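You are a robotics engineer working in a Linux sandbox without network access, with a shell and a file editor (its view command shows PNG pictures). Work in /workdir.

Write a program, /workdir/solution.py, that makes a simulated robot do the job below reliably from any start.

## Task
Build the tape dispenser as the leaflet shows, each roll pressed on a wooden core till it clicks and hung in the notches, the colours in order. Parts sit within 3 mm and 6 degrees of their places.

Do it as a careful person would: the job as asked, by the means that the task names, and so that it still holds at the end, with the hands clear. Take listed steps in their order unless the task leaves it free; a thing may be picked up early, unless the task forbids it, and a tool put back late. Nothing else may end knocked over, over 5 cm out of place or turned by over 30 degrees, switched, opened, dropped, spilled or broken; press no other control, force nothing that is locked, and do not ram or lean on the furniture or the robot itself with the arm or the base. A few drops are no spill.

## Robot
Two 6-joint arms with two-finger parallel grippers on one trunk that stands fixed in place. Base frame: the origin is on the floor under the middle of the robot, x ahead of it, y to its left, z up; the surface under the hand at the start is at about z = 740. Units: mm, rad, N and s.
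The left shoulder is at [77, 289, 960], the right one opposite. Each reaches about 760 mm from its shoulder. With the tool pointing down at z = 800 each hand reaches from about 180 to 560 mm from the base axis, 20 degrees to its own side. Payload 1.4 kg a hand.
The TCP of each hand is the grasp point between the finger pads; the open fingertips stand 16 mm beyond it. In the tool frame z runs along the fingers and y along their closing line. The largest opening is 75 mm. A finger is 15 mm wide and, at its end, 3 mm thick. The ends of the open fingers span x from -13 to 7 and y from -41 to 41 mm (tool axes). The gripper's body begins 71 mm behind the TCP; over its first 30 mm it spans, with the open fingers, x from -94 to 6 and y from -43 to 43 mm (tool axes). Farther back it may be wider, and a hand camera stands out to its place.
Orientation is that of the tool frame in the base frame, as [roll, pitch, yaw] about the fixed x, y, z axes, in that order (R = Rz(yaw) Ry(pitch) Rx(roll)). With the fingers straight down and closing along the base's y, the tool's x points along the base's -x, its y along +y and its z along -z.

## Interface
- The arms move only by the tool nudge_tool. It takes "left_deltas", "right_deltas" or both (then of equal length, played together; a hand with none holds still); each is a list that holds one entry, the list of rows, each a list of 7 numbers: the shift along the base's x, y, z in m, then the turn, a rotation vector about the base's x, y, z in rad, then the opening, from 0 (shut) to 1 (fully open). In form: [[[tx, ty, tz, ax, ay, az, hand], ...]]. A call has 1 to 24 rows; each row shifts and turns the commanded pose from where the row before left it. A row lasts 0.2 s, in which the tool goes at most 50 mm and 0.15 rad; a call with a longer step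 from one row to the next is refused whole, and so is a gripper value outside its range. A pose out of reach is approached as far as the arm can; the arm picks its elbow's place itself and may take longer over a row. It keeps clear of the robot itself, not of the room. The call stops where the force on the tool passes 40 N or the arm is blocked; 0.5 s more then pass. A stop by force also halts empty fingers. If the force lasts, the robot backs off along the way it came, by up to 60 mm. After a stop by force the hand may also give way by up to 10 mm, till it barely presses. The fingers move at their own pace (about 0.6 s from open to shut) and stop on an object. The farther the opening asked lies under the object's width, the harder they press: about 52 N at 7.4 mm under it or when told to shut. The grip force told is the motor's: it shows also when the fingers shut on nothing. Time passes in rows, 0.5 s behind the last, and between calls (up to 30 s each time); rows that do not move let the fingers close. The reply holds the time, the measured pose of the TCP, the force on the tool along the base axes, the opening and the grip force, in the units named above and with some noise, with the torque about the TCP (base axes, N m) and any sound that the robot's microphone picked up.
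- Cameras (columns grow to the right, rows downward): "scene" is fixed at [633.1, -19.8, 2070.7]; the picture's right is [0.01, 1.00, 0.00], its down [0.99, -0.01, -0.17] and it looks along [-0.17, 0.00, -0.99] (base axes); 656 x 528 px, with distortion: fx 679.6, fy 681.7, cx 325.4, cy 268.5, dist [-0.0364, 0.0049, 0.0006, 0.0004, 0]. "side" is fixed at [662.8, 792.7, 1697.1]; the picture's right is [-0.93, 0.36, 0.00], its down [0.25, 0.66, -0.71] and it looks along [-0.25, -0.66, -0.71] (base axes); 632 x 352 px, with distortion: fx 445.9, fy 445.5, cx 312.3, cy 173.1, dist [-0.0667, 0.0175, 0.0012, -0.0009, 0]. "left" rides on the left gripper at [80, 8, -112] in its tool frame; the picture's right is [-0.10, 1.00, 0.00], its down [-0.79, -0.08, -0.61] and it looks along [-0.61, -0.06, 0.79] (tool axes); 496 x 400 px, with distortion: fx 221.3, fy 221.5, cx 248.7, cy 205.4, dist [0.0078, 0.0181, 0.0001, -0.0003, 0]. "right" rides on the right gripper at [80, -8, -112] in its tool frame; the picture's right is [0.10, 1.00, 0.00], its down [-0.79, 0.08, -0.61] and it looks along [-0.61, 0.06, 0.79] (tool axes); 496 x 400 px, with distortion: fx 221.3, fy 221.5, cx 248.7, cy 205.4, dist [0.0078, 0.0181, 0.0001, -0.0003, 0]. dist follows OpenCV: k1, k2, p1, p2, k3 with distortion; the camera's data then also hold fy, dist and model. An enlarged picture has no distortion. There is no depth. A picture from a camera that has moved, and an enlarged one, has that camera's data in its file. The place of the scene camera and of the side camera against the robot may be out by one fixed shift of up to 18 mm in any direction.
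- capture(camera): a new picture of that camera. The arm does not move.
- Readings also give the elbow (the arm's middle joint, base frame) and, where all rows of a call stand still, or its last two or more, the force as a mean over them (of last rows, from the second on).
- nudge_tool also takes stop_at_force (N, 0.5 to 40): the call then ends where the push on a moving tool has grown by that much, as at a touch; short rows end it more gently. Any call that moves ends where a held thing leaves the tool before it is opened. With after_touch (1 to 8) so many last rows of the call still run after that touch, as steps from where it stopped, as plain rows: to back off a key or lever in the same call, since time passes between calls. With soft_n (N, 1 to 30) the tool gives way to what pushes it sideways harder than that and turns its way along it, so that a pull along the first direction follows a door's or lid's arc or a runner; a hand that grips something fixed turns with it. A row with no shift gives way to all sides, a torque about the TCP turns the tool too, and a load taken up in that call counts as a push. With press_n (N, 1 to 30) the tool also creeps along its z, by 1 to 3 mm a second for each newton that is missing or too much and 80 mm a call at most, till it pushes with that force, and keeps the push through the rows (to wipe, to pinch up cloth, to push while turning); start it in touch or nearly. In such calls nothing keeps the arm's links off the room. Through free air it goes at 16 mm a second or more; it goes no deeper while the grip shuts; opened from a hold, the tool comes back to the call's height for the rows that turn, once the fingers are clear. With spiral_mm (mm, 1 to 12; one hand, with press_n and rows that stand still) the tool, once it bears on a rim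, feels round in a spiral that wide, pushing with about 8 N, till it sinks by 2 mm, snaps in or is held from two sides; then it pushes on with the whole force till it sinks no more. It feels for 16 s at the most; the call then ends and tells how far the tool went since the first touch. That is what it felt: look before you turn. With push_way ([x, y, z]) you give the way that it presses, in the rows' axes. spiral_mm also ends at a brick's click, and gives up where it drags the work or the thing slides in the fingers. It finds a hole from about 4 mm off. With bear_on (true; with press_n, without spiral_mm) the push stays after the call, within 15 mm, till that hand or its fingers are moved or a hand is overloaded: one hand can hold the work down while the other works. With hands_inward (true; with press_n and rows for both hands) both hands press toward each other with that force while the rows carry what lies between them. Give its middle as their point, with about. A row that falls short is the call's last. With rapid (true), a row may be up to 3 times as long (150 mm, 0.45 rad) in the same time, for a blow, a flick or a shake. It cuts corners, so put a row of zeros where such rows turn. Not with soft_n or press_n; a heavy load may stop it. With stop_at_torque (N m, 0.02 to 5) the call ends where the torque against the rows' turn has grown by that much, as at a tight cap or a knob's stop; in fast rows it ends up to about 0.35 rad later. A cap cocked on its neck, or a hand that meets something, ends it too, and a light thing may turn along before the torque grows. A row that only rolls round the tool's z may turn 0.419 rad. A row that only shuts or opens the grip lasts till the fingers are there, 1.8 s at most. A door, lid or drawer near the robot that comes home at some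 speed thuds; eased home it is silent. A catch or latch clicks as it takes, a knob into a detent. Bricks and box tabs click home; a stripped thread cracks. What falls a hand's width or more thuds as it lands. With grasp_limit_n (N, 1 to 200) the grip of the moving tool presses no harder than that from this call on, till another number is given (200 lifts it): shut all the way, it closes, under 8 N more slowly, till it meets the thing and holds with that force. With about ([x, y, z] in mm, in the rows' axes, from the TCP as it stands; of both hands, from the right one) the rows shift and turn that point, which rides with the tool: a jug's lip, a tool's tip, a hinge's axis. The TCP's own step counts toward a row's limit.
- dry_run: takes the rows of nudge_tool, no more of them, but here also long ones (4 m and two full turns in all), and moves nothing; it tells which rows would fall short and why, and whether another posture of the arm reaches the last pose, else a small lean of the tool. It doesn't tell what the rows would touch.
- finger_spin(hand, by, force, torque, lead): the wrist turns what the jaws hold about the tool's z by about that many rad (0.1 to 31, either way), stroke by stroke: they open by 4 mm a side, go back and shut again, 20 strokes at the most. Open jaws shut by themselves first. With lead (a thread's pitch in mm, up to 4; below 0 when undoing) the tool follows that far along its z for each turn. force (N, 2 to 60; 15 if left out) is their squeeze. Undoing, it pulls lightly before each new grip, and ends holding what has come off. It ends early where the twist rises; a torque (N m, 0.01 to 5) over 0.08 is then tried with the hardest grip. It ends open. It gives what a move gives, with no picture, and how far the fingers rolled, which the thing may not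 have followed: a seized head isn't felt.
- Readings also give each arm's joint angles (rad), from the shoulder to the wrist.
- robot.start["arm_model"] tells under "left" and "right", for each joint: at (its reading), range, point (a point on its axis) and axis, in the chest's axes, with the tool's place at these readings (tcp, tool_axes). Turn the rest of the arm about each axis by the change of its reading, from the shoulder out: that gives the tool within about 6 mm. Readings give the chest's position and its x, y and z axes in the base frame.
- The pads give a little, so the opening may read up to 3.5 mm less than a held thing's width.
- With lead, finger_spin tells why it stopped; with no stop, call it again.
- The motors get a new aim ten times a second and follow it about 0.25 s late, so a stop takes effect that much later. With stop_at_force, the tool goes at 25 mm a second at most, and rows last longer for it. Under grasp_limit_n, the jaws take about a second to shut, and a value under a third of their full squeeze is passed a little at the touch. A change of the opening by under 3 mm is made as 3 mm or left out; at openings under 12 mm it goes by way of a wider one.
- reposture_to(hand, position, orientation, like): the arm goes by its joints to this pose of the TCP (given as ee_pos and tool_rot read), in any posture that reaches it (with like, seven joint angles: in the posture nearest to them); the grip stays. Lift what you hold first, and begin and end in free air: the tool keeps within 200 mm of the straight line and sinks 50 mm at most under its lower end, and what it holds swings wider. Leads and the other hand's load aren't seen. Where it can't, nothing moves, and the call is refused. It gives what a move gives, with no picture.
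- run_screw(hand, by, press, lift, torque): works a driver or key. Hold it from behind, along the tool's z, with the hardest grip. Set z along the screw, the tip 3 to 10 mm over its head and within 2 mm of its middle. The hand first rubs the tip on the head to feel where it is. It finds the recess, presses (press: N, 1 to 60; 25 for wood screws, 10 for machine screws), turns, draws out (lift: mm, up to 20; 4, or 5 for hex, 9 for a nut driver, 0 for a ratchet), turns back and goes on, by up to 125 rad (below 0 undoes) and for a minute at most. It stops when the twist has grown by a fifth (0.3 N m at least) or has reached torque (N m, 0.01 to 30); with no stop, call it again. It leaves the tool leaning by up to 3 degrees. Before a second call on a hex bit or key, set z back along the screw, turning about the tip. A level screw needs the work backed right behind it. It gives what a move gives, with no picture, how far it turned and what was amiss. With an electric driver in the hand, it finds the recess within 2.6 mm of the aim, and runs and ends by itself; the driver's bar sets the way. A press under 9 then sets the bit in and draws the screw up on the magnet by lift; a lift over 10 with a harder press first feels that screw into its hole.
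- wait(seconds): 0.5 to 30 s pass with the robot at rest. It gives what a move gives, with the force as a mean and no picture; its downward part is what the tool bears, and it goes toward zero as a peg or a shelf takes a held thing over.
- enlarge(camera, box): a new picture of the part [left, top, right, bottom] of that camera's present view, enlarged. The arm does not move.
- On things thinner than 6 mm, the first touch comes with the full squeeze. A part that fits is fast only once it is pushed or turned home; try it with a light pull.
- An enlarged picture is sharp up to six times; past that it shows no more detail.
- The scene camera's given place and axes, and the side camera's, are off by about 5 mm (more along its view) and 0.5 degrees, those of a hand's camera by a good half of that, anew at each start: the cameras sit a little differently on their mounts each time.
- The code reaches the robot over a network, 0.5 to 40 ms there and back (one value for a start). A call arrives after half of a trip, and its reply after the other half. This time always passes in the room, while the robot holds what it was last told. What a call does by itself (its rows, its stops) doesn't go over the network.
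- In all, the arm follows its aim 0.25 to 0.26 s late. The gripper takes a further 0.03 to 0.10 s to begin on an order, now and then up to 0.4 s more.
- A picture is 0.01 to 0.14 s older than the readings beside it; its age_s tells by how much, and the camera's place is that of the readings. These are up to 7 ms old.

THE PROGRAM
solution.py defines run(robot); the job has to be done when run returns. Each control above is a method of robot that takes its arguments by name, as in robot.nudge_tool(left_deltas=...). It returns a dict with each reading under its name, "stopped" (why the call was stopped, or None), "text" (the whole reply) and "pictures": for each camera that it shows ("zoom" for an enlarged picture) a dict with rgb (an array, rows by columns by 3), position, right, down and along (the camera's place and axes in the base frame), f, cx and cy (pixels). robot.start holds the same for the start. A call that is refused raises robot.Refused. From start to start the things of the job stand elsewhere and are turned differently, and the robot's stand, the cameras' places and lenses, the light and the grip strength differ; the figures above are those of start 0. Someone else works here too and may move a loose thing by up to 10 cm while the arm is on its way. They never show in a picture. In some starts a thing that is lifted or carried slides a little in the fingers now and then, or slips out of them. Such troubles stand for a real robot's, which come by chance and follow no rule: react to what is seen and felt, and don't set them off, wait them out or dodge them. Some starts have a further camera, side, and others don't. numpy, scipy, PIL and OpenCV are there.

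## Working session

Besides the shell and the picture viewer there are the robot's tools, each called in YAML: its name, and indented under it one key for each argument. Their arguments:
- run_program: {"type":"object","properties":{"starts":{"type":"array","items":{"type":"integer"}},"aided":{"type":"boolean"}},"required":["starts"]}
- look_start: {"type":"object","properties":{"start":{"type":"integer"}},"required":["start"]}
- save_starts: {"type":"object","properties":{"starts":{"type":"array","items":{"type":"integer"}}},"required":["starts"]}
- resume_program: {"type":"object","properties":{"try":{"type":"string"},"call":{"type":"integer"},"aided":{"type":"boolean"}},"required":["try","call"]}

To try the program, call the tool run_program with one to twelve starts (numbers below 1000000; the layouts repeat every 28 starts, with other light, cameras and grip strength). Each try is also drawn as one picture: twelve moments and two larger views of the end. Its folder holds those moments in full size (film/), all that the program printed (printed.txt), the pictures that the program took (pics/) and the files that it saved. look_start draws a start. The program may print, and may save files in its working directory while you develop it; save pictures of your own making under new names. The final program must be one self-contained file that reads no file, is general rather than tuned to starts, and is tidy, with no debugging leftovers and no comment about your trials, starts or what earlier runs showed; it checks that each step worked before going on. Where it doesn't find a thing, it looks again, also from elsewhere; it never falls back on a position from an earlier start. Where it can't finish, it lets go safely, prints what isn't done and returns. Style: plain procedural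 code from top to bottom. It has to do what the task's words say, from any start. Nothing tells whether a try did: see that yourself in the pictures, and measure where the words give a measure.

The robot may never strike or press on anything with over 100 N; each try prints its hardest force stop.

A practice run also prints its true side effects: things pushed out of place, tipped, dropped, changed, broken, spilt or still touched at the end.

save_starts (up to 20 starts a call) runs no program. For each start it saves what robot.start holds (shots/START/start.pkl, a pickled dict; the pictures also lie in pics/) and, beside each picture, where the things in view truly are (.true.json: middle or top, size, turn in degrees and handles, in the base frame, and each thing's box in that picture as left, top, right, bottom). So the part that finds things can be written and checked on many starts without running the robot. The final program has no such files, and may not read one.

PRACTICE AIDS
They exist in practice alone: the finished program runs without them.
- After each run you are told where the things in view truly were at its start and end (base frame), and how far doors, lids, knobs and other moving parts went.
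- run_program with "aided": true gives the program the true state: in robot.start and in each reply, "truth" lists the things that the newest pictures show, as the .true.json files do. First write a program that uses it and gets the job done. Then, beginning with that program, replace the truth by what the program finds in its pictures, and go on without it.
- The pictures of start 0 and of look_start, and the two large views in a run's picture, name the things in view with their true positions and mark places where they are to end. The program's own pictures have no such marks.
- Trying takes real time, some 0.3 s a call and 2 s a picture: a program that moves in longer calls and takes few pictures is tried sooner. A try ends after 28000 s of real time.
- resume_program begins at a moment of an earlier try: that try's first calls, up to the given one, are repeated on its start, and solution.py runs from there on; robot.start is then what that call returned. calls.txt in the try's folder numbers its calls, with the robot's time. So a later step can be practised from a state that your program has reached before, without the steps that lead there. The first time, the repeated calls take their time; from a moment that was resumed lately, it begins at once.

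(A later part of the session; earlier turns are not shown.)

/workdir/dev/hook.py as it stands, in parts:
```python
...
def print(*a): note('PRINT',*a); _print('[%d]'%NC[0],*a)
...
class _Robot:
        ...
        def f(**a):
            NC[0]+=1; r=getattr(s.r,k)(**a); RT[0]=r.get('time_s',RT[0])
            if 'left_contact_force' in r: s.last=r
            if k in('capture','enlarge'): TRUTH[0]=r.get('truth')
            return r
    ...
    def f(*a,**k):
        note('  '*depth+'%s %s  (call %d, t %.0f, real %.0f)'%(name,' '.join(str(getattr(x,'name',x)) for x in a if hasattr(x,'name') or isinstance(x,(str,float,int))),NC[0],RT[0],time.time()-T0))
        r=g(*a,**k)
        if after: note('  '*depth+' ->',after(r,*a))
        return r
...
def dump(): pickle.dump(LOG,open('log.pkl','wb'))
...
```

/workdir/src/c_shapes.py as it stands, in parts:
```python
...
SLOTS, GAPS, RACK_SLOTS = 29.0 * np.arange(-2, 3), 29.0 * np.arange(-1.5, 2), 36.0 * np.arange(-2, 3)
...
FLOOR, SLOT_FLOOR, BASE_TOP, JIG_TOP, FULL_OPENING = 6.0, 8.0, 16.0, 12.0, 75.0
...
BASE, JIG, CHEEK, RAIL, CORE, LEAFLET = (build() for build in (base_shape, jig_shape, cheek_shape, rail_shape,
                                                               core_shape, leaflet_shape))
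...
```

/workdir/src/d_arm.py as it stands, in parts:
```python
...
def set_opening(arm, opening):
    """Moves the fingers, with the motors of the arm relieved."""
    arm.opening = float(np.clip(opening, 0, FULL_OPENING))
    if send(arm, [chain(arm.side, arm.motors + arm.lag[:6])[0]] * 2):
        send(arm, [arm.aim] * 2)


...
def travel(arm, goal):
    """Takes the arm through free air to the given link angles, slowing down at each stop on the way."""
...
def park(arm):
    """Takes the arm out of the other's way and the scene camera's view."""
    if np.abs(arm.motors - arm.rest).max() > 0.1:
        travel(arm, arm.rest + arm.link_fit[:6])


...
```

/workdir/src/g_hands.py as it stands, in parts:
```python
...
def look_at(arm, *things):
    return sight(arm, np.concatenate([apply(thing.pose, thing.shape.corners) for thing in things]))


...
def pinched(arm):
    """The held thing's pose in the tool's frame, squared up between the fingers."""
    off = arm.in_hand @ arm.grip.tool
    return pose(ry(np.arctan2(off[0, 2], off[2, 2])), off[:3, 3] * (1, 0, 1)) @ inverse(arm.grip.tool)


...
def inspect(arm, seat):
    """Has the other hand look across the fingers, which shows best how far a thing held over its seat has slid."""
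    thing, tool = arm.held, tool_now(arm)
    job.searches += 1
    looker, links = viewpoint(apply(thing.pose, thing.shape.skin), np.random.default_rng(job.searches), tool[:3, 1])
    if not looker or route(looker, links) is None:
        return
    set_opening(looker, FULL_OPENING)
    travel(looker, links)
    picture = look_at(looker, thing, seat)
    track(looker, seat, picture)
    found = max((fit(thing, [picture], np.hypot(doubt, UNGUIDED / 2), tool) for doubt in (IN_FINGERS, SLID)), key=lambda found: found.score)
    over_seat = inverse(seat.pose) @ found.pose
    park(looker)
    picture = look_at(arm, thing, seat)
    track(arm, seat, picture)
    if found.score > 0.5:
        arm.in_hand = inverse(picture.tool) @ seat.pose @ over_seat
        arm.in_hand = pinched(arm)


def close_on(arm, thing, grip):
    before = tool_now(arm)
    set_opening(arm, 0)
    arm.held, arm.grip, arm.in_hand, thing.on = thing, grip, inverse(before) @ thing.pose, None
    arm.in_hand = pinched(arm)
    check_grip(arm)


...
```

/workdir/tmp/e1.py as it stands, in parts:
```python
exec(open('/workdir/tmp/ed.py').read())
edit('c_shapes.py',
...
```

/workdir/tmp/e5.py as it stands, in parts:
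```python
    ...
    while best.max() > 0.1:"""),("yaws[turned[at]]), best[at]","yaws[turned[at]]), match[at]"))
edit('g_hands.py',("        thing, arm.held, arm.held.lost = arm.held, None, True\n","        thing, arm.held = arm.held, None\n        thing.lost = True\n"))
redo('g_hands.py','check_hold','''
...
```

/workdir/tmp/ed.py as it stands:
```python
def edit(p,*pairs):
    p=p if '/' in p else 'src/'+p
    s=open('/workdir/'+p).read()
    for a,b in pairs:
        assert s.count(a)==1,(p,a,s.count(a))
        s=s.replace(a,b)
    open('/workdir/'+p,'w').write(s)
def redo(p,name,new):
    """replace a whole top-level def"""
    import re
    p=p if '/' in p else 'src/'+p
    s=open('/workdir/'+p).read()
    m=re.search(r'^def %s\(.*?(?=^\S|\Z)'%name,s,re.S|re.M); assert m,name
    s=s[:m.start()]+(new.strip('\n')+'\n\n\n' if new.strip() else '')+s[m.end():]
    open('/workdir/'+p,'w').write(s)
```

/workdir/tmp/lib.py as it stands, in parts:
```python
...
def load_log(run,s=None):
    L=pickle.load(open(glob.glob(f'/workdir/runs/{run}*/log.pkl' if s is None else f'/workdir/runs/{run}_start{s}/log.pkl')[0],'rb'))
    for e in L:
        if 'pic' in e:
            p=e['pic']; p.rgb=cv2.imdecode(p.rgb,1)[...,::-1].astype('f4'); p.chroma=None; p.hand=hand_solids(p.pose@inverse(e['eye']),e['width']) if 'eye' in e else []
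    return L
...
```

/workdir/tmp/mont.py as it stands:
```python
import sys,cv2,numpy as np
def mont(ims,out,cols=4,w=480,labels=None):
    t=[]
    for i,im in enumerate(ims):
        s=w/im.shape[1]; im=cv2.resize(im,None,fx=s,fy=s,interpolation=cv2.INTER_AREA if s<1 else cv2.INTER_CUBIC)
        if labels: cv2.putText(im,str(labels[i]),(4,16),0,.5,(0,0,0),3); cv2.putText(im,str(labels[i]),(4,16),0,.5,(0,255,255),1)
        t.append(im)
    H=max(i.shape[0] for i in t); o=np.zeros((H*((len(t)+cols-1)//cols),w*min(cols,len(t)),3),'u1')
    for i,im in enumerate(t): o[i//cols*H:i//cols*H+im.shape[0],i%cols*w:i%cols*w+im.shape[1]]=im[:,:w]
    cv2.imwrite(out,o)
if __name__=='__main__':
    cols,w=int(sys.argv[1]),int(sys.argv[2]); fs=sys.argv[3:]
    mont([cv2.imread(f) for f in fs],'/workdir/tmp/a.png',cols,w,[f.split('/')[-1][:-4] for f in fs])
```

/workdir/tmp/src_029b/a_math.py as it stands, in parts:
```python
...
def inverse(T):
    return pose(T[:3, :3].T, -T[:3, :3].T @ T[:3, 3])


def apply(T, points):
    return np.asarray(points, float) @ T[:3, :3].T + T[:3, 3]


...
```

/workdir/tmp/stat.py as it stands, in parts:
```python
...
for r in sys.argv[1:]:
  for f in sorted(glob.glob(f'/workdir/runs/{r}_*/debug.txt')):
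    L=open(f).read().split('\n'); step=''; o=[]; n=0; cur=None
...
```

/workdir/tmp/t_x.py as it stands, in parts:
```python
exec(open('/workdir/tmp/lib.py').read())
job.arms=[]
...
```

```bash
cd /workdir; python - <<'E'
exec(open('/workdir/tmp/ed.py').read())
edit('g_hands.py',("""    set_opening(looker, FULL_OPENING)
    travel(looker, links)
    picture = look_at(looker, thing, seat)
""","""    set_opening(arm, 0)
    set_opening(looker, FULL_OPENING)
    travel(looker, links)
    picture = look_at(looker, thing, seat)
"""),("""    park(looker)
    picture = look_at(arm, thing, seat)
""","""    picture = look_at(arm, thing, seat)
"""),("""        arm.in_hand = pinched(arm)


def close_on""","""        arm.in_hand = pinched(arm)
    park(looker)


def close_on"""))
E
cat > tmp/ins.py <<'E'
exec(open('/workdir/tmp/lib.py').read())
import re
rows=[]
for run in sys.argv[1:]:
  for d in sorted(glob.glob(f'/workdir/runs/{run}_start*')):
    s=int(d.split('start')[1]); L=pickle.load(open(d+'/log.pkl','rb')); S={e['pic'].n:e for e in L if e['kind']=='sight'}
    T=open(d+'/debug.txt').read().split('\n'); step=''
    for i,l in enumerate(T):
        if re.match(r'(fit_part|stand_core|hang_roll|press_roll|put_down|set_down)',l): step=l
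        m=re.match(r'  bear_down (\w+) 3.0 +\(call (\d+)',l)
        if m and step.startswith('fit_part cheek') and int(m[2]) in S:
            e=S[int(m[2])]; g=lambda t:np.array(t.split('[')[1].split(']')[0].replace('|','').split(),float)
            a=g(T[i-1]); j=i+1
            while '->' not in T[j]: j+=1
            b=g(T[j]); base=[f for f in e['fits'] if f['name']=='base'][-1]; B=base['pose']
            tool=base['camera']@inverse(e['eye']); c=tool@e['in_hand']; I=inverse(e['bench']); tr=e['truth']['things'] if isinstance(e['truth'],dict) else e['truth']
            tb=[q for q in tr if 'base' in q['name']]; mid=apply(c,CHEEK.middle)
            tc=min([q for q in tr if 'cheek' in q['name']],key=lambda q:np.linalg.norm(apply(I,q['centre'])-mid))
            est=apply(inverse(B),mid); true=(apply(I,tc['centre'])-(apply(I,tb[0]['centre']) if tb else apply(B,BASE.middle)))@B[:3,:3]+(0,0,8.5)
            slot=SLOTS[np.argmin(abs(SLOTS-est[0]))]; o=(slot,0,8+26.5); out=(mid-apply(I,(60,300 if m[1]=='left' else -300,740)))@B[:3,:3]
            rows.append((run,s,int(m[2]),m[1][0],np.degrees(np.arccos(-tool[2,2])),np.degrees(np.arctan2(out[0],out[1])),np.hypot(*out[:2]),*(est-o),*(true-o),*(b-a)[:2],b[2],b[3],a[3],a[5]))
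pickle.dump(rows,open('/workdir/tmp/INS.pkl','wb'))
R=np.array([r[4:] for r in rows]); ok=R[:,11]<2.67
print(len(R),ok.mean())
print('tilt az dist | est xyz | true xyz | dx dy zend rx')
for r,k in zip(rows,ok):
    if not k: print('%s %d %d %s  %2.0f %3.0f %3.0f | %4.1f %4.1f %4.1f | %4.1f %4.1f %4.1f | %4.1f %4.1f %4.1f %4.1f  (%.1f %.1f)'%r)
for lo,hi in((0,25),(25,42),(42,52),(52,70)):
    m=(R[:,0]>=lo)&(R[:,0]<hi); print(lo,hi,m.sum(),'ok %.2f'%ok[m].mean(),'mean',R[m&ok].mean(0)[3:12],'sd',R[m&ok].std(0)[3:12])
E
python tmp/ins.py 029 030
```

```text
166 0.6927710843373494
tilt az dist | est xyz | true xyz | dx dy zend rx
029 169 181 l  56  -3 628 |  0.4 -0.6 10.5 | -0.0  1.0 11.0 |  0.1  3.0  5.8  1.1  (0.1 0.1)
029 169 215 l  55  -6 629 |  0.3 -1.6  7.9 | -0.1  0.8  8.0 |  0.8  2.9  5.0  0.7  (-0.3 0.1)
029 171 176 l  55   2 604 |  0.1 -1.1 10.4 |  0.0  1.4 10.0 |  0.1  2.6  7.3  1.0  (-0.0 0.1)
029 171 212 l  55  -1 607 | -0.3 -1.2  9.3 | -0.7  1.3  9.0 |  0.0  2.8  6.3  1.0  (-0.0 0.0)
029 171 263 l  54  -4 612 | -0.4 -1.2  9.9 | -0.7 -0.1  9.9 |  0.0  4.6  6.5  1.3  (0.0 -0.1)
029 174 104 l  46  41 590 | -1.0 -0.2 10.8 | -1.0  1.0 11.0 |  1.2  0.6  6.0  0.9  (-0.0 0.1)
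029 174 135 l  46  41 588 | -1.4 -1.3 15.0 | -2.0  0.2 10.0 |  1.0  2.2 10.0  1.8  (-0.1 0.1)
029 174 149 l  46  40 588 |  0.4 -1.2 11.5 | -0.0  0.4  6.0 | -0.4  1.3  5.2  0.5  (0.2 0.1)
029 174 235 l  47  40 582 | -0.5 -0.2 10.2 | -1.1  3.5 10.1 | -0.4  2.8  6.3  1.0  (-0.2 0.1)
029 175 134 l  39  83 429 | -1.3 -0.1  9.2 | -1.4  0.2 10.0 | -0.8  1.0  6.9  0.5  (0.1 -0.1)
029 175 147 l  39  83 429 | -1.6  0.3 11.1 | -1.4  0.2 11.0 | -1.1  0.3  7.6  0.5  (0.1 0.2)
029 175 218 l  50  82 372 | -1.1 -0.5  9.4 | -1.1  1.3  9.1 |  1.2  0.5  5.8  0.1  (0.1 0.4)
029 175 226 l  50  82 371 | -2.1 -1.0 11.1 | -2.0  0.6 11.1 |  0.8  0.4  7.5 -0.1  (-0.1 0.1)
029 175 241 l  50  82 373 |  0.2 -0.3 11.2 |  0.2  1.1 11.1 | -0.1  0.1  5.7  0.1  (0.0 0.0)
029 175 253 l  50  81 370 | -1.8 -0.2 10.2 | -2.0  0.7 10.0 |  0.6 -0.2  7.5  0.1  (-0.1 0.1)
029 175 272 l  50  81 372 | -0.5  2.0 11.4 | -0.2  3.3 12.0 |  0.0  0.5  6.8  0.6  (-0.0 -0.2)
029 176 170 l  54  -9 580 |  0.3 -0.7 11.3 | -0.7  0.2 11.0 |  0.3  1.2  4.9  1.0  (0.0 -0.1)
029 180 226 l  20  29 504 | -0.7 -0.6 10.9 | -1.0 -0.7 11.0 | -0.6 -0.6  7.3  0.0  (0.0 0.1)
029 193 117 l  46  -5 589 | -0.5 -0.5 11.3 | -0.7  1.4 11.0 |  0.5  0.0  5.9  0.4  (0.3 -0.0)
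029 193 125 l  46  -5 588 | -0.3 -1.4 12.4 |  0.0  0.9 12.0 |  0.5  0.3  4.9  0.4  (0.1 0.1)
029 193 158 l  46  -5 588 |  1.6 -1.1  8.7 |  1.4  1.1  8.0 | -1.0  3.6  6.4  1.1  (-0.0 -0.1)
029 193 166 l  46  -6 588 | -1.1 -1.1 11.1 | -1.4  0.9 11.0 |  0.6  0.2  6.1  0.0  (-0.1 0.3)
029 193 176 l  46  -6 590 |  0.0  0.7 11.0 | -0.2  3.9 11.0 | -0.6  2.7  6.3  0.9  (0.3 -0.1)
029 194 202 l  46 -12 485 | -0.4 -0.3 11.1 | -0.7  2.4 11.0 |  0.0  0.3  5.7  0.8  (0.2 0.0)
029 194 210 l  46 -12 484 |  0.7 -2.2 10.3 |  0.7  0.4 10.0 | -0.2  0.6  4.6  0.4  (-0.2 0.1)
029 194 224 l  46 -12 485 |  1.0 -0.4 10.6 |  0.7  2.4  9.9 | -0.6  2.3  5.9  1.1  (0.2 0.1)
029 194 232 l  46 -12 485 | -0.8 -0.7 10.7 | -1.4  1.7  9.9 | -0.2  1.0  5.3  0.8  (0.2 -0.2)
029 194 242 l  46 -13 488 |  0.1  0.6 10.5 |  0.7  3.2  9.9 | -0.1  3.1  6.0  1.1  (0.0 -0.0)
029 195 106 l  10  34 343 |  0.1 -1.7 10.4 | -0.0 -2.2 11.0 | -0.6 -0.5  7.0 -0.3  (-0.1 -0.2)
030 169 116 l  50   2 624 |  0.1 -0.6 12.3 | -0.7  0.7 13.0 |  0.2  0.4  4.3  0.5  (-0.1 -0.1)
030 169 166 l  55  -1 625 |  0.2 -0.6 10.4 | -0.7  0.3 11.0 |  0.0  2.2  5.7  0.8  (0.2 0.1)
030 169 179 l  54  -1 625 | -0.1 -2.8  9.3 | -0.7 -1.4 10.0 |  0.1  3.4  4.2  0.9  (-0.4 0.1)
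030 169 196 l  55  -2 629 |  1.5 -0.5 10.7 |  1.4  1.9 12.0 | -0.2  0.3  4.2  0.5  (0.1 0.0)
030 169 204 l  55  -2 630 | -1.7 -0.3 11.9 | -2.1  1.3 13.0 |  0.9  3.7  6.8  1.5  (0.1 -0.0)
030 169 221 l  54  -2 631 |  0.2  0.9 12.3 | -0.0  2.0 14.0 |  0.7  3.7  5.5  1.4  (0.2 -0.2)
030 192 73 l  30   5 546 | -0.2 -1.6  9.6 | -0.7 -2.0 10.0 |  0.8 -0.4  6.3  0.1  (-0.0 -0.1)
030 195 149 l  10  25 315 |  0.3 -1.3 11.9 | -0.3 -0.7 12.0 | -0.8 -1.4  7.4 -0.4  (0.1 -0.0)
030 196 129 l  29   2 522 | -0.1 -1.5 10.2 |  0.0 -1.4 11.0 |  0.6 -0.3  5.3 -0.1  (-0.1 0.1)
030 197 154 l  55  -3 629 |  0.6 -0.2 11.7 |  0.6  1.9 12.0 |  0.1  3.2  5.5  1.4  (0.1 -0.1)
030 197 173 l  55  -3 627 |  0.2 -2.2  9.7 |  0.7 -1.0 10.0 | -0.3  2.5  4.4  0.6  (0.1 0.0)
030 197 220 l  54  -6 631 |  0.4 -1.6 10.3 | -0.1  0.6 10.0 | -0.8  5.5  6.1  1.4  (-0.0 -0.2)
030 197 246 l  55  -6 631 | -0.2 -1.5 10.7 | -0.8 -0.2 11.0 |  0.8  2.1  5.0  1.1  (0.3 -0.1)
030 197 273 l  54  -6 631 |  2.0 -1.5  9.1 |  2.1 -0.4  9.9 | -0.5  3.9  5.2  1.4  (-0.1 -0.0)
030 197 283 l  55  -6 632 | -1.3 -1.2 10.6 | -1.5  0.2 10.9 |  0.2  4.8  7.1  1.4  (0.0 0.1)
030 197 309 l  55  -6 633 |  0.0 -0.1  9.0 |  0.6  1.0 10.0 |  0.7  1.7  4.9  0.7  (-0.2 0.1)
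030 199 163 l  55  -1 604 |  0.2 -0.8 10.7 |  0.7  1.4 11.0 | -0.3  4.3  6.4  1.3  (0.3 0.1)
030 199 210 l  54  -3 606 | -0.0 -0.6  9.8 |  0.7  2.3 10.0 | -0.1  2.6  6.8  1.2  (-0.1 0.0)
030 201 83 l  40  -9 571 |  0.5 -0.9 10.6 |  1.1 -0.1 10.9 | -0.4  0.6  4.8  0.4  (0.1 0.1)
030 201 175 l  50 -18 591 |  0.8 -0.9  9.6 |  1.6  0.1 10.0 | -0.5  0.8  4.5  0.3  (0.1 -0.1)
030 202 120 l  46  41 590 | -1.1 -1.0  8.3 | -1.0  1.9  8.0 |  0.4  0.2  5.2  0.6  (-0.2 0.0)
030 202 188 l  30  37 553 | -0.4 -1.1 10.0 | -1.0  0.0 10.0 |  0.4  0.8  5.7  0.3  (-0.2 0.2)
0 25 21 ok 0.86 mean [-0.44 -1.09 10.4  -0.41 -0.89 10.99  0.27  0.46 -0.25] sd [0.37 0.37 0.87 0.59 0.57 0.88 0.39 0.43 0.46]
25 42 52 ok 0.88 mean [-0.04 -0.94 10.4  -0.12 -0.48 10.71  0.06  0.13 -0.51] sd [0.49 0.57 1.25 0.66 0.81 1.19 0.55 0.58 0.39]
42 52 55 ok 0.60 mean [-0.05 -1.27 10.54 -0.3  -0.43 10.84  0.28 -0.05 -0.49] sd [0.55 0.83 1.18 0.77 0.86 1.25 0.66 0.64 0.63]
52 70 38 ok 0.47 mean [ 0.31 -1.88 10.19  0.23 -0.42 10.38 -0.01  0.44 -0.44] sd [0.45 0.72 1.03 0.53 0.96 1.3  0.6  0.45 0.59]
```

```bash
cd /workdir; ls; wc -l src/*.py dev/hook.py
```

```text
__pycache__
dev
mk.sh
pics
runs
shots
solution.py
src
start0
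tmp
   151 src/a_math.py
   191 src/b_camera.py
   244 src/c_shapes.py
   167 src/c_sight.py
   477 src/d_arm.py
   241 src/e_find.py
   242 src/f_plan.py
   323 src/g_hands.py
   150 src/h_job.py
   122 dev/hook.py
  2308 total
```

```bash
cd /workdir; cat src/h_job.py
```

```text
# ---------------------------------------------------------------- the job

EASY = 9.0


def frame_parts():
    """The cheeks and the rail that have yet to be set in, in the order of building, each with its goal."""
    cheeks = [cheek for cheek in job.cheeks if not place_of(cheek, CHEEK.seats)]
    slots = [goal for goal in CHEEK.seats if not any(place_of(cheek, [goal]) for cheek in job.cheeks)]
    return list(zip(cheeks, slots))[::-1] + [(job.rail, goal) for goal in RAIL.seats if not place_of(job.rail, [goal])]


def hanging_goals(x):
    return [new_goal(job.base, hung(x, height, side, 0.65), 76 - height, 0.1 * (height - 46))
            for height in (46, 48, 50, 52) for side in (1, -1)]


def effort(where):
    """How awkward the building would be with the base at that pose; infinite if the hands cannot do it."""
    kept, parts, total = [(thing, thing.pose) for thing in job.things], frame_parts(), 0.0
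    job.base.pose, spool = where, new_thing('roll', SPOOLS['red'], np.eye(4))
    for part, goal in parts:
        total += plan_pick(part, [goal])[0] if np.isfinite(total) else 0
        part.pose = where @ goal.pose
    for x in GAPS[[0, -1]]:
        total += min(plan_placing(arm, spool, grip, hanging_goals(x))[0] for arm in job.arms for grip in spool.shape.grips[-2:])
    for thing, old in kept:
        thing.pose = old
    return total


def place_base():
    """Turns the base to face the robot, and shifts it as little as need be, if the hands cannot build it where it lies."""
    base = job.base
    for _ in range(4):
        if not holder_of(base) and effort(base.pose) < EASY:
            return
        goals = mat_goals(base, np.radians(np.arange(-45, 46, 15)))[:12]
        for goal in goals:
            goal.cost += effort(goal.pose)
        if not holder_of(base) and not plan_pick(base, goals)[1]:
            goals = mat_goals(base, yaw_of(base.pose) * np.array([0.3, 0.5, 0.7]))[:60]
        put_down(base, goals)


def fit_part(part, goal):
    """Sets a cheek into its slot, or the rail into the cheeks."""
    if not holder_of(part) and not any(thing.on is job.base for thing in job.things):
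        place_base()
    put_in(part, [goal])


def onto(core_pose):
    """The goal of a roll that is to go onto a core at that pose in the jig."""
    return [new_goal(job.jig, shift(*core_pose[:2, 3], JIG_TOP - CORE_PIN + ROLL_SEAT), 16.5)]


def stand_core(roll):
    """Sees to it that a core stands in the jig, in a hole to which the roll can be brought. Returns that core."""
    standing = [core for core in job.cores if place_of(core, CORE.stores)]
    if standing:
        return min(standing, key=lambda core: plan_pick(roll, onto(place_of(core, CORE.stores).pose))[0])
    goals = [new_goal(job.jig, goal.pose, goal.entry, min(plan_pick(roll, onto(goal.pose))[0], 5)) for goal in CORE.stores
             if all(distance(thing, apply(job.jig.pose @ goal.pose, ring(22, 15))).min() > 4 for thing in others(job.jig))]
    core = min(job.cores, key=lambda core: 0 if holder_of(core) else min(plan_pick(core, goals)[0], 20 + plan_pick(core, [])[0]))
    put_in(core, goals)
    return core


def press_roll(roll, colour):
    """Presses a roll onto a core in the jig till it clicks, and lifts the two out."""
    core = stand_core(roll)
    arm, goal = fetch(roll, onto(inverse(job.jig.pose) @ core.pose))
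    bring_over(arm, goal)
    track(arm, core, look_at(arm, core, job.jig))
    seat_in(arm, goal, (0.8, 0.8, 1), 5)
    forces = [15, 25, 32, 40, 47, 55]
    while 'snap' not in arm.heard and 'click' not in arm.heard:
        if not forces:
            draw_back(arm, (0, 0, HOVER))
            raise Trouble(f'the {roll.name} does not click onto its core')
        bear_down(arm, goal, forces.pop(0))
    job.things, job.cores = ([thing for thing in things if thing is not core] for things in (job.things, job.cores))
    roll.shape, arm.in_hand = SPOOLS[colour], arm.in_hand @ shift(z=-ROLL_SEAT)
    arm.grip = SimpleNamespace(**{**vars(arm.grip), 'tool': shift(z=ROLL_SEAT) @ arm.grip.tool})
    set_opening(arm, 0)
    draw_back(arm, (0, 0, HOVER))
    check_hold(arm, look_at(arm, roll), True)


def hang_roll(roll, x):
    """Lowers a roll between two cheeks till its pins are in the notches, and lets it sink home."""
    arm, goal = fetch(roll, hanging_goals(x))
    seat_in(arm, goal, (0.6, 1.2, 0.02), 0)
    let_go(arm, job.base, hung(x, NOTCH_SEAT, np.sign(goal.pose[0, 2])))
    confirm(arm, roll, roll.shape.seats)


def open_steps():
    """The steps of the leaflet that are not done, in order, each as (its name, its function, the arguments)."""
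    steps = [(f'setting in a {part.name}', fit_part, (part, goal)) for part, goal in frame_parts()]
    for roll, colour, x in zip(job.rolls, TAPES, GAPS):
        if roll.shape is not SPOOLS[colour]:
            steps.append((f'pressing the {roll.name} onto a core', press_roll, (roll, colour)))
        if not place_of(roll, roll.shape.seats):
            steps.append((f'hanging the {roll.name}', hang_roll, (roll, x)))
    return steps


def build():
    """Does the open steps one by one. After a mishap it takes stock again, and after two it takes a fresh grip."""
    mishaps = 0
    for _ in range(40):
        try:
            for arm in job.arms * (mishaps in (2, 4)):
                put_away(arm)
            if mishaps:
                look_again()
            if not open_steps():
                return
            _, step, arguments = open_steps()[0]
            step(*arguments)
            mishaps = 0
        except Trouble as trouble:
            print('mishap:', trouble)
            mishaps += 1
            if mishaps == 6:
                return


def leave():
    """Frees both hands and takes them clear of the work."""
    for way_out, arm in itertools.product((put_away, lay_down, park), job.arms):
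        try:
            way_out(arm)
        except Trouble as trouble:
            print('mishap:', trouble)


def run(robot):
    job.robot = robot
    add_grips()
    try:
        find_everything(robot.start)
    except Trouble as trouble:
        print('nothing is built:', trouble)
        return
    build()
    leave()
    print('not done: ' + ', '.join(step[0] for step in open_steps()) if open_steps() else 'the dispenser is built')
```

```bash
cd /workdir; cat src/g_hands.py
```

```text
# ---------------------------------------------------------------- taking, handing over and setting down

# How far, and by what angles, a pose may be off: the camera's without the grid, a held part's in the tool's axes.
UNGUIDED = np.array([1.5, 1.5, 1.5, 0.006, 0.006, 0.006])
IN_FINGERS = np.array([1.3, 0.15, 1.6, 0.002, 0.016, 0.002])
SLID = np.array([6.0, 0.15, 6.0, 0.002, 0.15, 0.002])


def look_at(arm, *things):
    return sight(arm, np.concatenate([apply(thing.pose, thing.shape.corners) for thing in things]))


def track(arm, thing, picture):
    """Fits a resting thing, unless it is hidden, to a hand's picture; without the grid it also serves as the landmark."""
    frame, shake = level_frame(thing), UNGUIDED * (not picture.support)
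    for scale, needed in ((1, 0.45), (5, 0.58)):
        play = play_of(thing) * (scale, scale, 1, 1, 1, scale)
        found = fit(thing, [picture], np.hypot(play, shake), frame)
        if found.score > max(needed, 0.6 * (found.seen > 450)):
            where = frame @ twist(np.eye(4), found.x * play ** 2 / (play ** 2 + shake ** 2)) @ inverse(frame) @ thing.pose
            picture.pose = where @ inverse(found.pose) @ picture.pose
            take_bearing(arm, picture)
            return move_thing(thing, where)
        if scale == 1 and found.seen < 50:
            return
    thing.lost = True
    raise Trouble(f'the {thing.name} is not where it was')


def pinched(arm):
    """The held thing's pose in the tool's frame, squared up between the fingers."""
    off = arm.in_hand @ arm.grip.tool
    return pose(ry(np.arctan2(off[0, 2], off[2, 2])), off[:3, 3] * (1, 0, 1)) @ inverse(arm.grip.tool)


def check_hold(arm, picture, fresh=False):
    """Measures how the held thing sits in the hand, if it is fresh or has clearly slid. Returns whether it may have."""
    arm.held.pose = picture.tool @ pinched(arm)
    kept, slid = (fit(arm.held, [picture], doubt, picture.tool) for doubt in (IN_FINGERS, SLID))
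    if slid.score > kept.score + 0.17:
        arm.held.pose = slid.pose
    elif fresh:
        arm.held.pose = kept.pose
    arm.in_hand = inverse(picture.tool) @ arm.held.pose
    return slid.score > kept.score + 0.08


def inspect(arm, seat):
    """Has the other hand look across the fingers, which shows best how far a thing held over its seat has slid."""
    thing, tool = arm.held, tool_now(arm)
    job.searches += 1
    looker, links = viewpoint(apply(thing.pose, thing.shape.skin), np.random.default_rng(job.searches), tool[:3, 1])
    if not looker or route(looker, links) is None:
        return
    set_opening(arm, 0)
    set_opening(looker, FULL_OPENING)
    travel(looker, links)
    picture = look_at(looker, thing, seat)
    track(looker, seat, picture)
    found = max((fit(thing, [picture], np.hypot(doubt, UNGUIDED / 2), tool) for doubt in (IN_FINGERS, SLID)), key=lambda found: found.score)
    over_seat = inverse(seat.pose) @ found.pose
    picture = look_at(arm, thing, seat)
    track(arm, seat, picture)
    if found.score > 0.5:
        arm.in_hand = inverse(picture.tool) @ seat.pose @ over_seat
        arm.in_hand = pinched(arm)
    park(looker)


def close_on(arm, thing, grip):
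    before = tool_now(arm)
    set_opening(arm, 0)
    arm.held, arm.grip, arm.in_hand, thing.on = thing, grip, inverse(before) @ thing.pose, None
    arm.in_hand = pinched(arm)
    check_grip(arm)


def draw_back(arm, way):
    """Moves the tool along a straight line, as far of it as the arm reaches."""
    for share in (1, 0.7, 0.4):
        goal = shift(*share * np.asarray(way)) @ tool_now(arm)
        if links_for(arm, goal, -0.02) is not None:
            return glide(arm, goal, 8)


def reach_for(arm, thing, grip):
    """Brings the open fingers round a resting thing."""
    def above(height):
        tool = thing.pose @ grip.tool
        return shift(*height * upward(tool)) @ tool

    park(partner(arm))
    set_opening(arm, grip.opening)
    travel(arm, links_for(arm, above(HOVER)))
    planned = thing.pose
    track(arm, thing, look_at(arm, thing))
    if np.linalg.norm(gap(thing.pose, planned)[:3]) > 6:
        raise Trouble(f'the {thing.name} has moved')
    glide(arm, above(32))
    track(arm, thing, look_at(arm, thing))
    settle(arm, above(26), (0, 0, FINGERTIP), (2.5, 1.2, 9))
    glide(arm, above(0), 6)
    settle(arm, above(0), (0, 0, FINGERTIP), (1.4, 1.0, 1.4))
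    if np.linalg.norm(gap(tool_now(arm), above(0))[:3]) > 4.5:
        draw_back(arm, HOVER * upward(tool_now(arm)))
        raise Trouble(f'the fingers do not get round the {thing.name}')


def pick(thing, arm, grip, spin):
    """Takes up a resting thing."""
    thing.pose = thing.pose @ spin
    reach_for(arm, thing, grip)
    try:
        close_on(arm, thing, grip)
    except Trouble:
        set_opening(arm, grip.opening)
        draw_back(arm, HOVER * upward(tool_now(arm)))
        raise
    draw_back(arm, HOVER * rising(tool_now(arm)))
    check_hold(arm, look_at(arm, thing), True)


def drag(roll, arm, hook, spin):
    """Draws a roll nearer that lies too far off to be taken."""
    roll.pose = roll.pose @ spin
    reach_for(arm, roll, hook)
    glide(arm, shift(*roll.pose[:3, :3] @ (-DRAG, 0, 2)) @ tool_now(arm), 4)
    glide(arm, shift(*roll.pose[:3, :3] @ (3, 0, 0)) @ tool_now(arm))
    roll.pose = flat(*(tool_now(arm) @ inverse(hook.tool))[:2, 3], yaw_of(roll.pose))
    draw_back(arm, HOVER * upward(tool_now(arm)))
    track(arm, roll, look_at(arm, roll))


def hand_over(giver, goals):
    """Passes the held thing to the other hand, in a grip that suits the goals."""
    thing, taker = giver.held, partner(giver)
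    for grip, spin in second_grips(giver, goals)[:12]:
        cost, giver_links, taker_links = plan_meeting(giver, giver.in_hand @ spin @ grip.tool, grip.opening)
        if np.isfinite(cost):
            break
    else:
        raise Trouble(f'the {thing.name} cannot be handed over')
    giver.in_hand = giver.in_hand @ spin
    giver.grip = SimpleNamespace(**{**vars(giver.grip), 'tool': inverse(spin) @ giver.grip.tool})
    park(taker)
    travel(giver, giver_links)
    check_hold(giver, sight(giver))
    set_opening(taker, grip.opening)
    travel(taker, taker_links)
    try:
        for back in (28, 14, 0):
            thing.pose = tool_now(giver) @ giver.in_hand
            picture, frame = look_at(taker, thing), thing.pose @ shift(*thing.shape.middle)
            near, far = (fit(thing, [picture], scale * np.repeat((1.5, 0.015), 3), frame) for scale in (1, 4))
            found = far if far.score > near.score + 0.12 else near
            if found.score < 0.4:
                raise Trouble(f'the {taker.name} hand does not see the {thing.name}')
            thing.pose = found.pose
            if found is far:
                giver.in_hand = inverse(tool_now(giver)) @ found.pose
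            glide(taker, thing.pose @ grip.tool @ shift(z=-back), 6)
        settle(taker, thing.pose @ grip.tool, (0, 0, FINGERTIP), (1.2, 0.8, 1.2))
        close_on(taker, thing, grip)
    except Trouble:
        thing.lost = thing.fallen = False
        set_opening(taker, grip.opening)
        draw_back(taker, -HOVER * tool_now(taker)[:3, 2])
        raise
    giver.held = None
    set_opening(giver, giver.grip.opening)
    draw_back(giver, -HOVER * tool_now(giver)[:3, 2])
    park(giver)
    check_hold(taker, look_at(taker, thing), True)


def fetch(thing, goals):
    """Gets the thing into a hand that can bring it to one of the goals. Returns that arm and that goal."""
    for arm in job.arms:
        if arm.held is not thing:
            put_away(arm)
    for _ in range(6):
        arm = holder_of(thing)
        if arm:
            actual = SimpleNamespace(tool=inverse(pinched(arm)), release=arm.grip.release)
            goal = plan_placing(arm, thing, actual, goals, strict=False)[1]
            if goal:
                return arm, goal
            hand_over(arm, goals)
        elif (plan := plan_pick(thing, goals))[1] or (plan := plan_pick(thing, []))[1]:
            pick(thing, *plan[1:])
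        elif any(thing.shape is shape for shape in ROLLS.values()) and (plan := plan_drag(thing))[1]:
            drag(thing, *plan[1:])
        else:
            raise Trouble(f'no hand can take the {thing.name}')
    raise Trouble(f'no grip on the {thing.name} will do')


def tool_for(arm, goal, height):
    return shift(z=height) @ goal.seat.pose @ goal.pose @ inverse(arm.in_hand)


def offset(arm, goal):
    """How far the held thing's middle is from the goal, and how it is turned, in the seat's axes."""
    middle = shift(*arm.held.shape.middle)
    return gap(inverse(goal.seat.pose) @ tool_now(arm) @ arm.in_hand @ middle, goal.pose @ middle)


def bring_over(arm, goal):
    """Carries the held thing to well above a goal."""
    links = links_for(arm, tool_for(arm, goal, max(HOVER, goal.entry + 20)), -0.02)
    park(partner(arm))
    travel(arm, links if links is not None else links_for(arm, tool_for(arm, goal, goal.entry + 20), -0.1))


def line_up(arm, goal, tolerance, wary):
    """Brings the held thing just over its seat, within the tolerance along x and y and about z."""
    def miss():
        return np.abs(offset(arm, goal)[[0, 1, 5]] / tolerance).max()

    bring_over(arm, goal)
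    for look in range(8):
        picture = look_at(arm, arm.held, goal.seat)
        suspect = check_hold(arm, picture)
        track(arm, goal.seat, picture)
        if look > 1 and miss() < 1 + 0.1 * (look - 2):
            return
        for attempt in range(4 if look else 0):
            if offset(arm, goal)[2] < goal.entry + 5:
                glide(arm, tool_for(arm, goal, goal.entry + 9))
            glide(arm, tool_for(arm, goal, goal.entry + 2.5))
            if offset(arm, goal)[2] > goal.entry + 9:
                return
            if miss() < 0.9:
                break
        if not look:
            if wary or suspect:
                inspect(arm, goal.seat)
            glide(arm, tool_for(arm, goal, goal.entry + 12))


def bear_down(arm, goal, force):
    """Leads the held thing down to its goal and presses on it. Returns how high above the goal it then is."""
    path = straight_path(arm, tool_for(arm, goal, 0), 2.5)
    tool, joints, axes = arm_chain(arm, path[-1])
    torque = jacobian(joints, axes, apply(tool @ arm.in_hand, arm.held.shape.middle))[2] * -force / 1000
    follow(arm, path + path[-1:] * 6, False, np.outer(np.r_[np.zeros(len(path)), 0.25, 0.5, 0.75, 1, 1, 1], torque))
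    return offset(arm, goal)[2]


def seat_in(arm, goal, tolerance, force=3.0):
    """Sets the held thing into its seat; where it catches, it is lifted and tried a little to the side.

    An arm that bears on an edge slips outward, so it aims short.
    """
    short = (apply(inverse(goal.seat.pose), arm.shoulder[:3, 3]) - goal.pose[:3, 3])[:2]
    short /= np.linalg.norm(short)
    for attempt, aside in enumerate(((0, 0), short, (1.2, 0), (-1.2, 0), (0, 1.4), (0, -2.4), (0, 3))):
        trial = new_goal(goal.seat, shift(*(short * (force > 0) + aside)) @ goal.pose, goal.entry)
        line_up(arm, trial, tolerance, attempt % 3 == 1)
        height = offset(arm, goal)[2]
        if height < goal.entry + 9:
            height = bear_down(arm, trial, force)
            if height > 3 and not force:
                height = bear_down(arm, trial, 2)
            if height < np.clip(goal.entry / 3, 2, 5):
                return
        draw_back(arm, (0, 0, max(goal.entry + 15 - height, 10)))
        if height > goal.entry + 9 and attempt:
            break
    raise Trouble(f'the {arm.held.name} does not go into the {goal.seat.name}')


def let_go(arm, seat, where):
    """Releases the held thing, which comes to rest at that pose in the seat's frame, and lifts the hand."""
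    thing, arm.held = arm.held, None
    thing.pose, thing.on = seat.pose @ where, seat
    set_opening(arm, arm.grip.release)
    draw_back(arm, HOVER * upward(tool_now(arm)))


def confirm(arm, thing, goals):
    """Looks whether a part that was let go sits at one of the goals."""
    picture = look_at(arm, thing, thing.on)
    track(arm, thing.on, picture)
    track(arm, thing, picture)
    if not place_of(thing, goals):
        raise Trouble(f'the {thing.name} does not sit in the {thing.on.name}')


def put_in(thing, goals):
    """Sets a thing into the best of these slots or holes."""
    arm, goal = fetch(thing, goals)
    seat_in(arm, goal, (0.6, 0.8, 0.011) if len(thing.shape.turns) == 1 else (0.6, 0.6, 1))
    let_go(arm, goal.seat, goal.pose)
    confirm(arm, thing, goals)


def put_down(thing, goals):
    """Puts a thing on the mat, at the best of these goals."""
    arm, goal = fetch(thing, goals)
    bring_over(arm, goal)
    check_hold(arm, look_at(arm, thing))
    glide(arm, tool_for(arm, goal, 6))
    bear_down(arm, goal, 2)
    let_go(arm, job.mat, shift(*offset(arm, goal)[:2]) @ goal.pose)
    track(arm, thing, look_at(arm, thing))


def put_away(arm):
    """Frees a hand: what it holds goes back to a store, or else onto the mat."""
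    thing = arm.held
    if thing and thing.shape.stores:
        put_in(thing, [goal for goal in thing.shape.stores if is_free(thing.shape, goal.seat.pose @ goal.pose, goal.seat)])
    elif thing:
        put_down(thing, mat_goals(thing, [0.0])[:20])


def lay_down(arm):
    """Frees a hand by lowering what it holds onto the mat just as it is."""
    if arm.held:
        put_down(arm.held, mat_goals(arm.held, [0.0, 0.7, -0.7], arm.held.pose[:3, :3])[::5])
```

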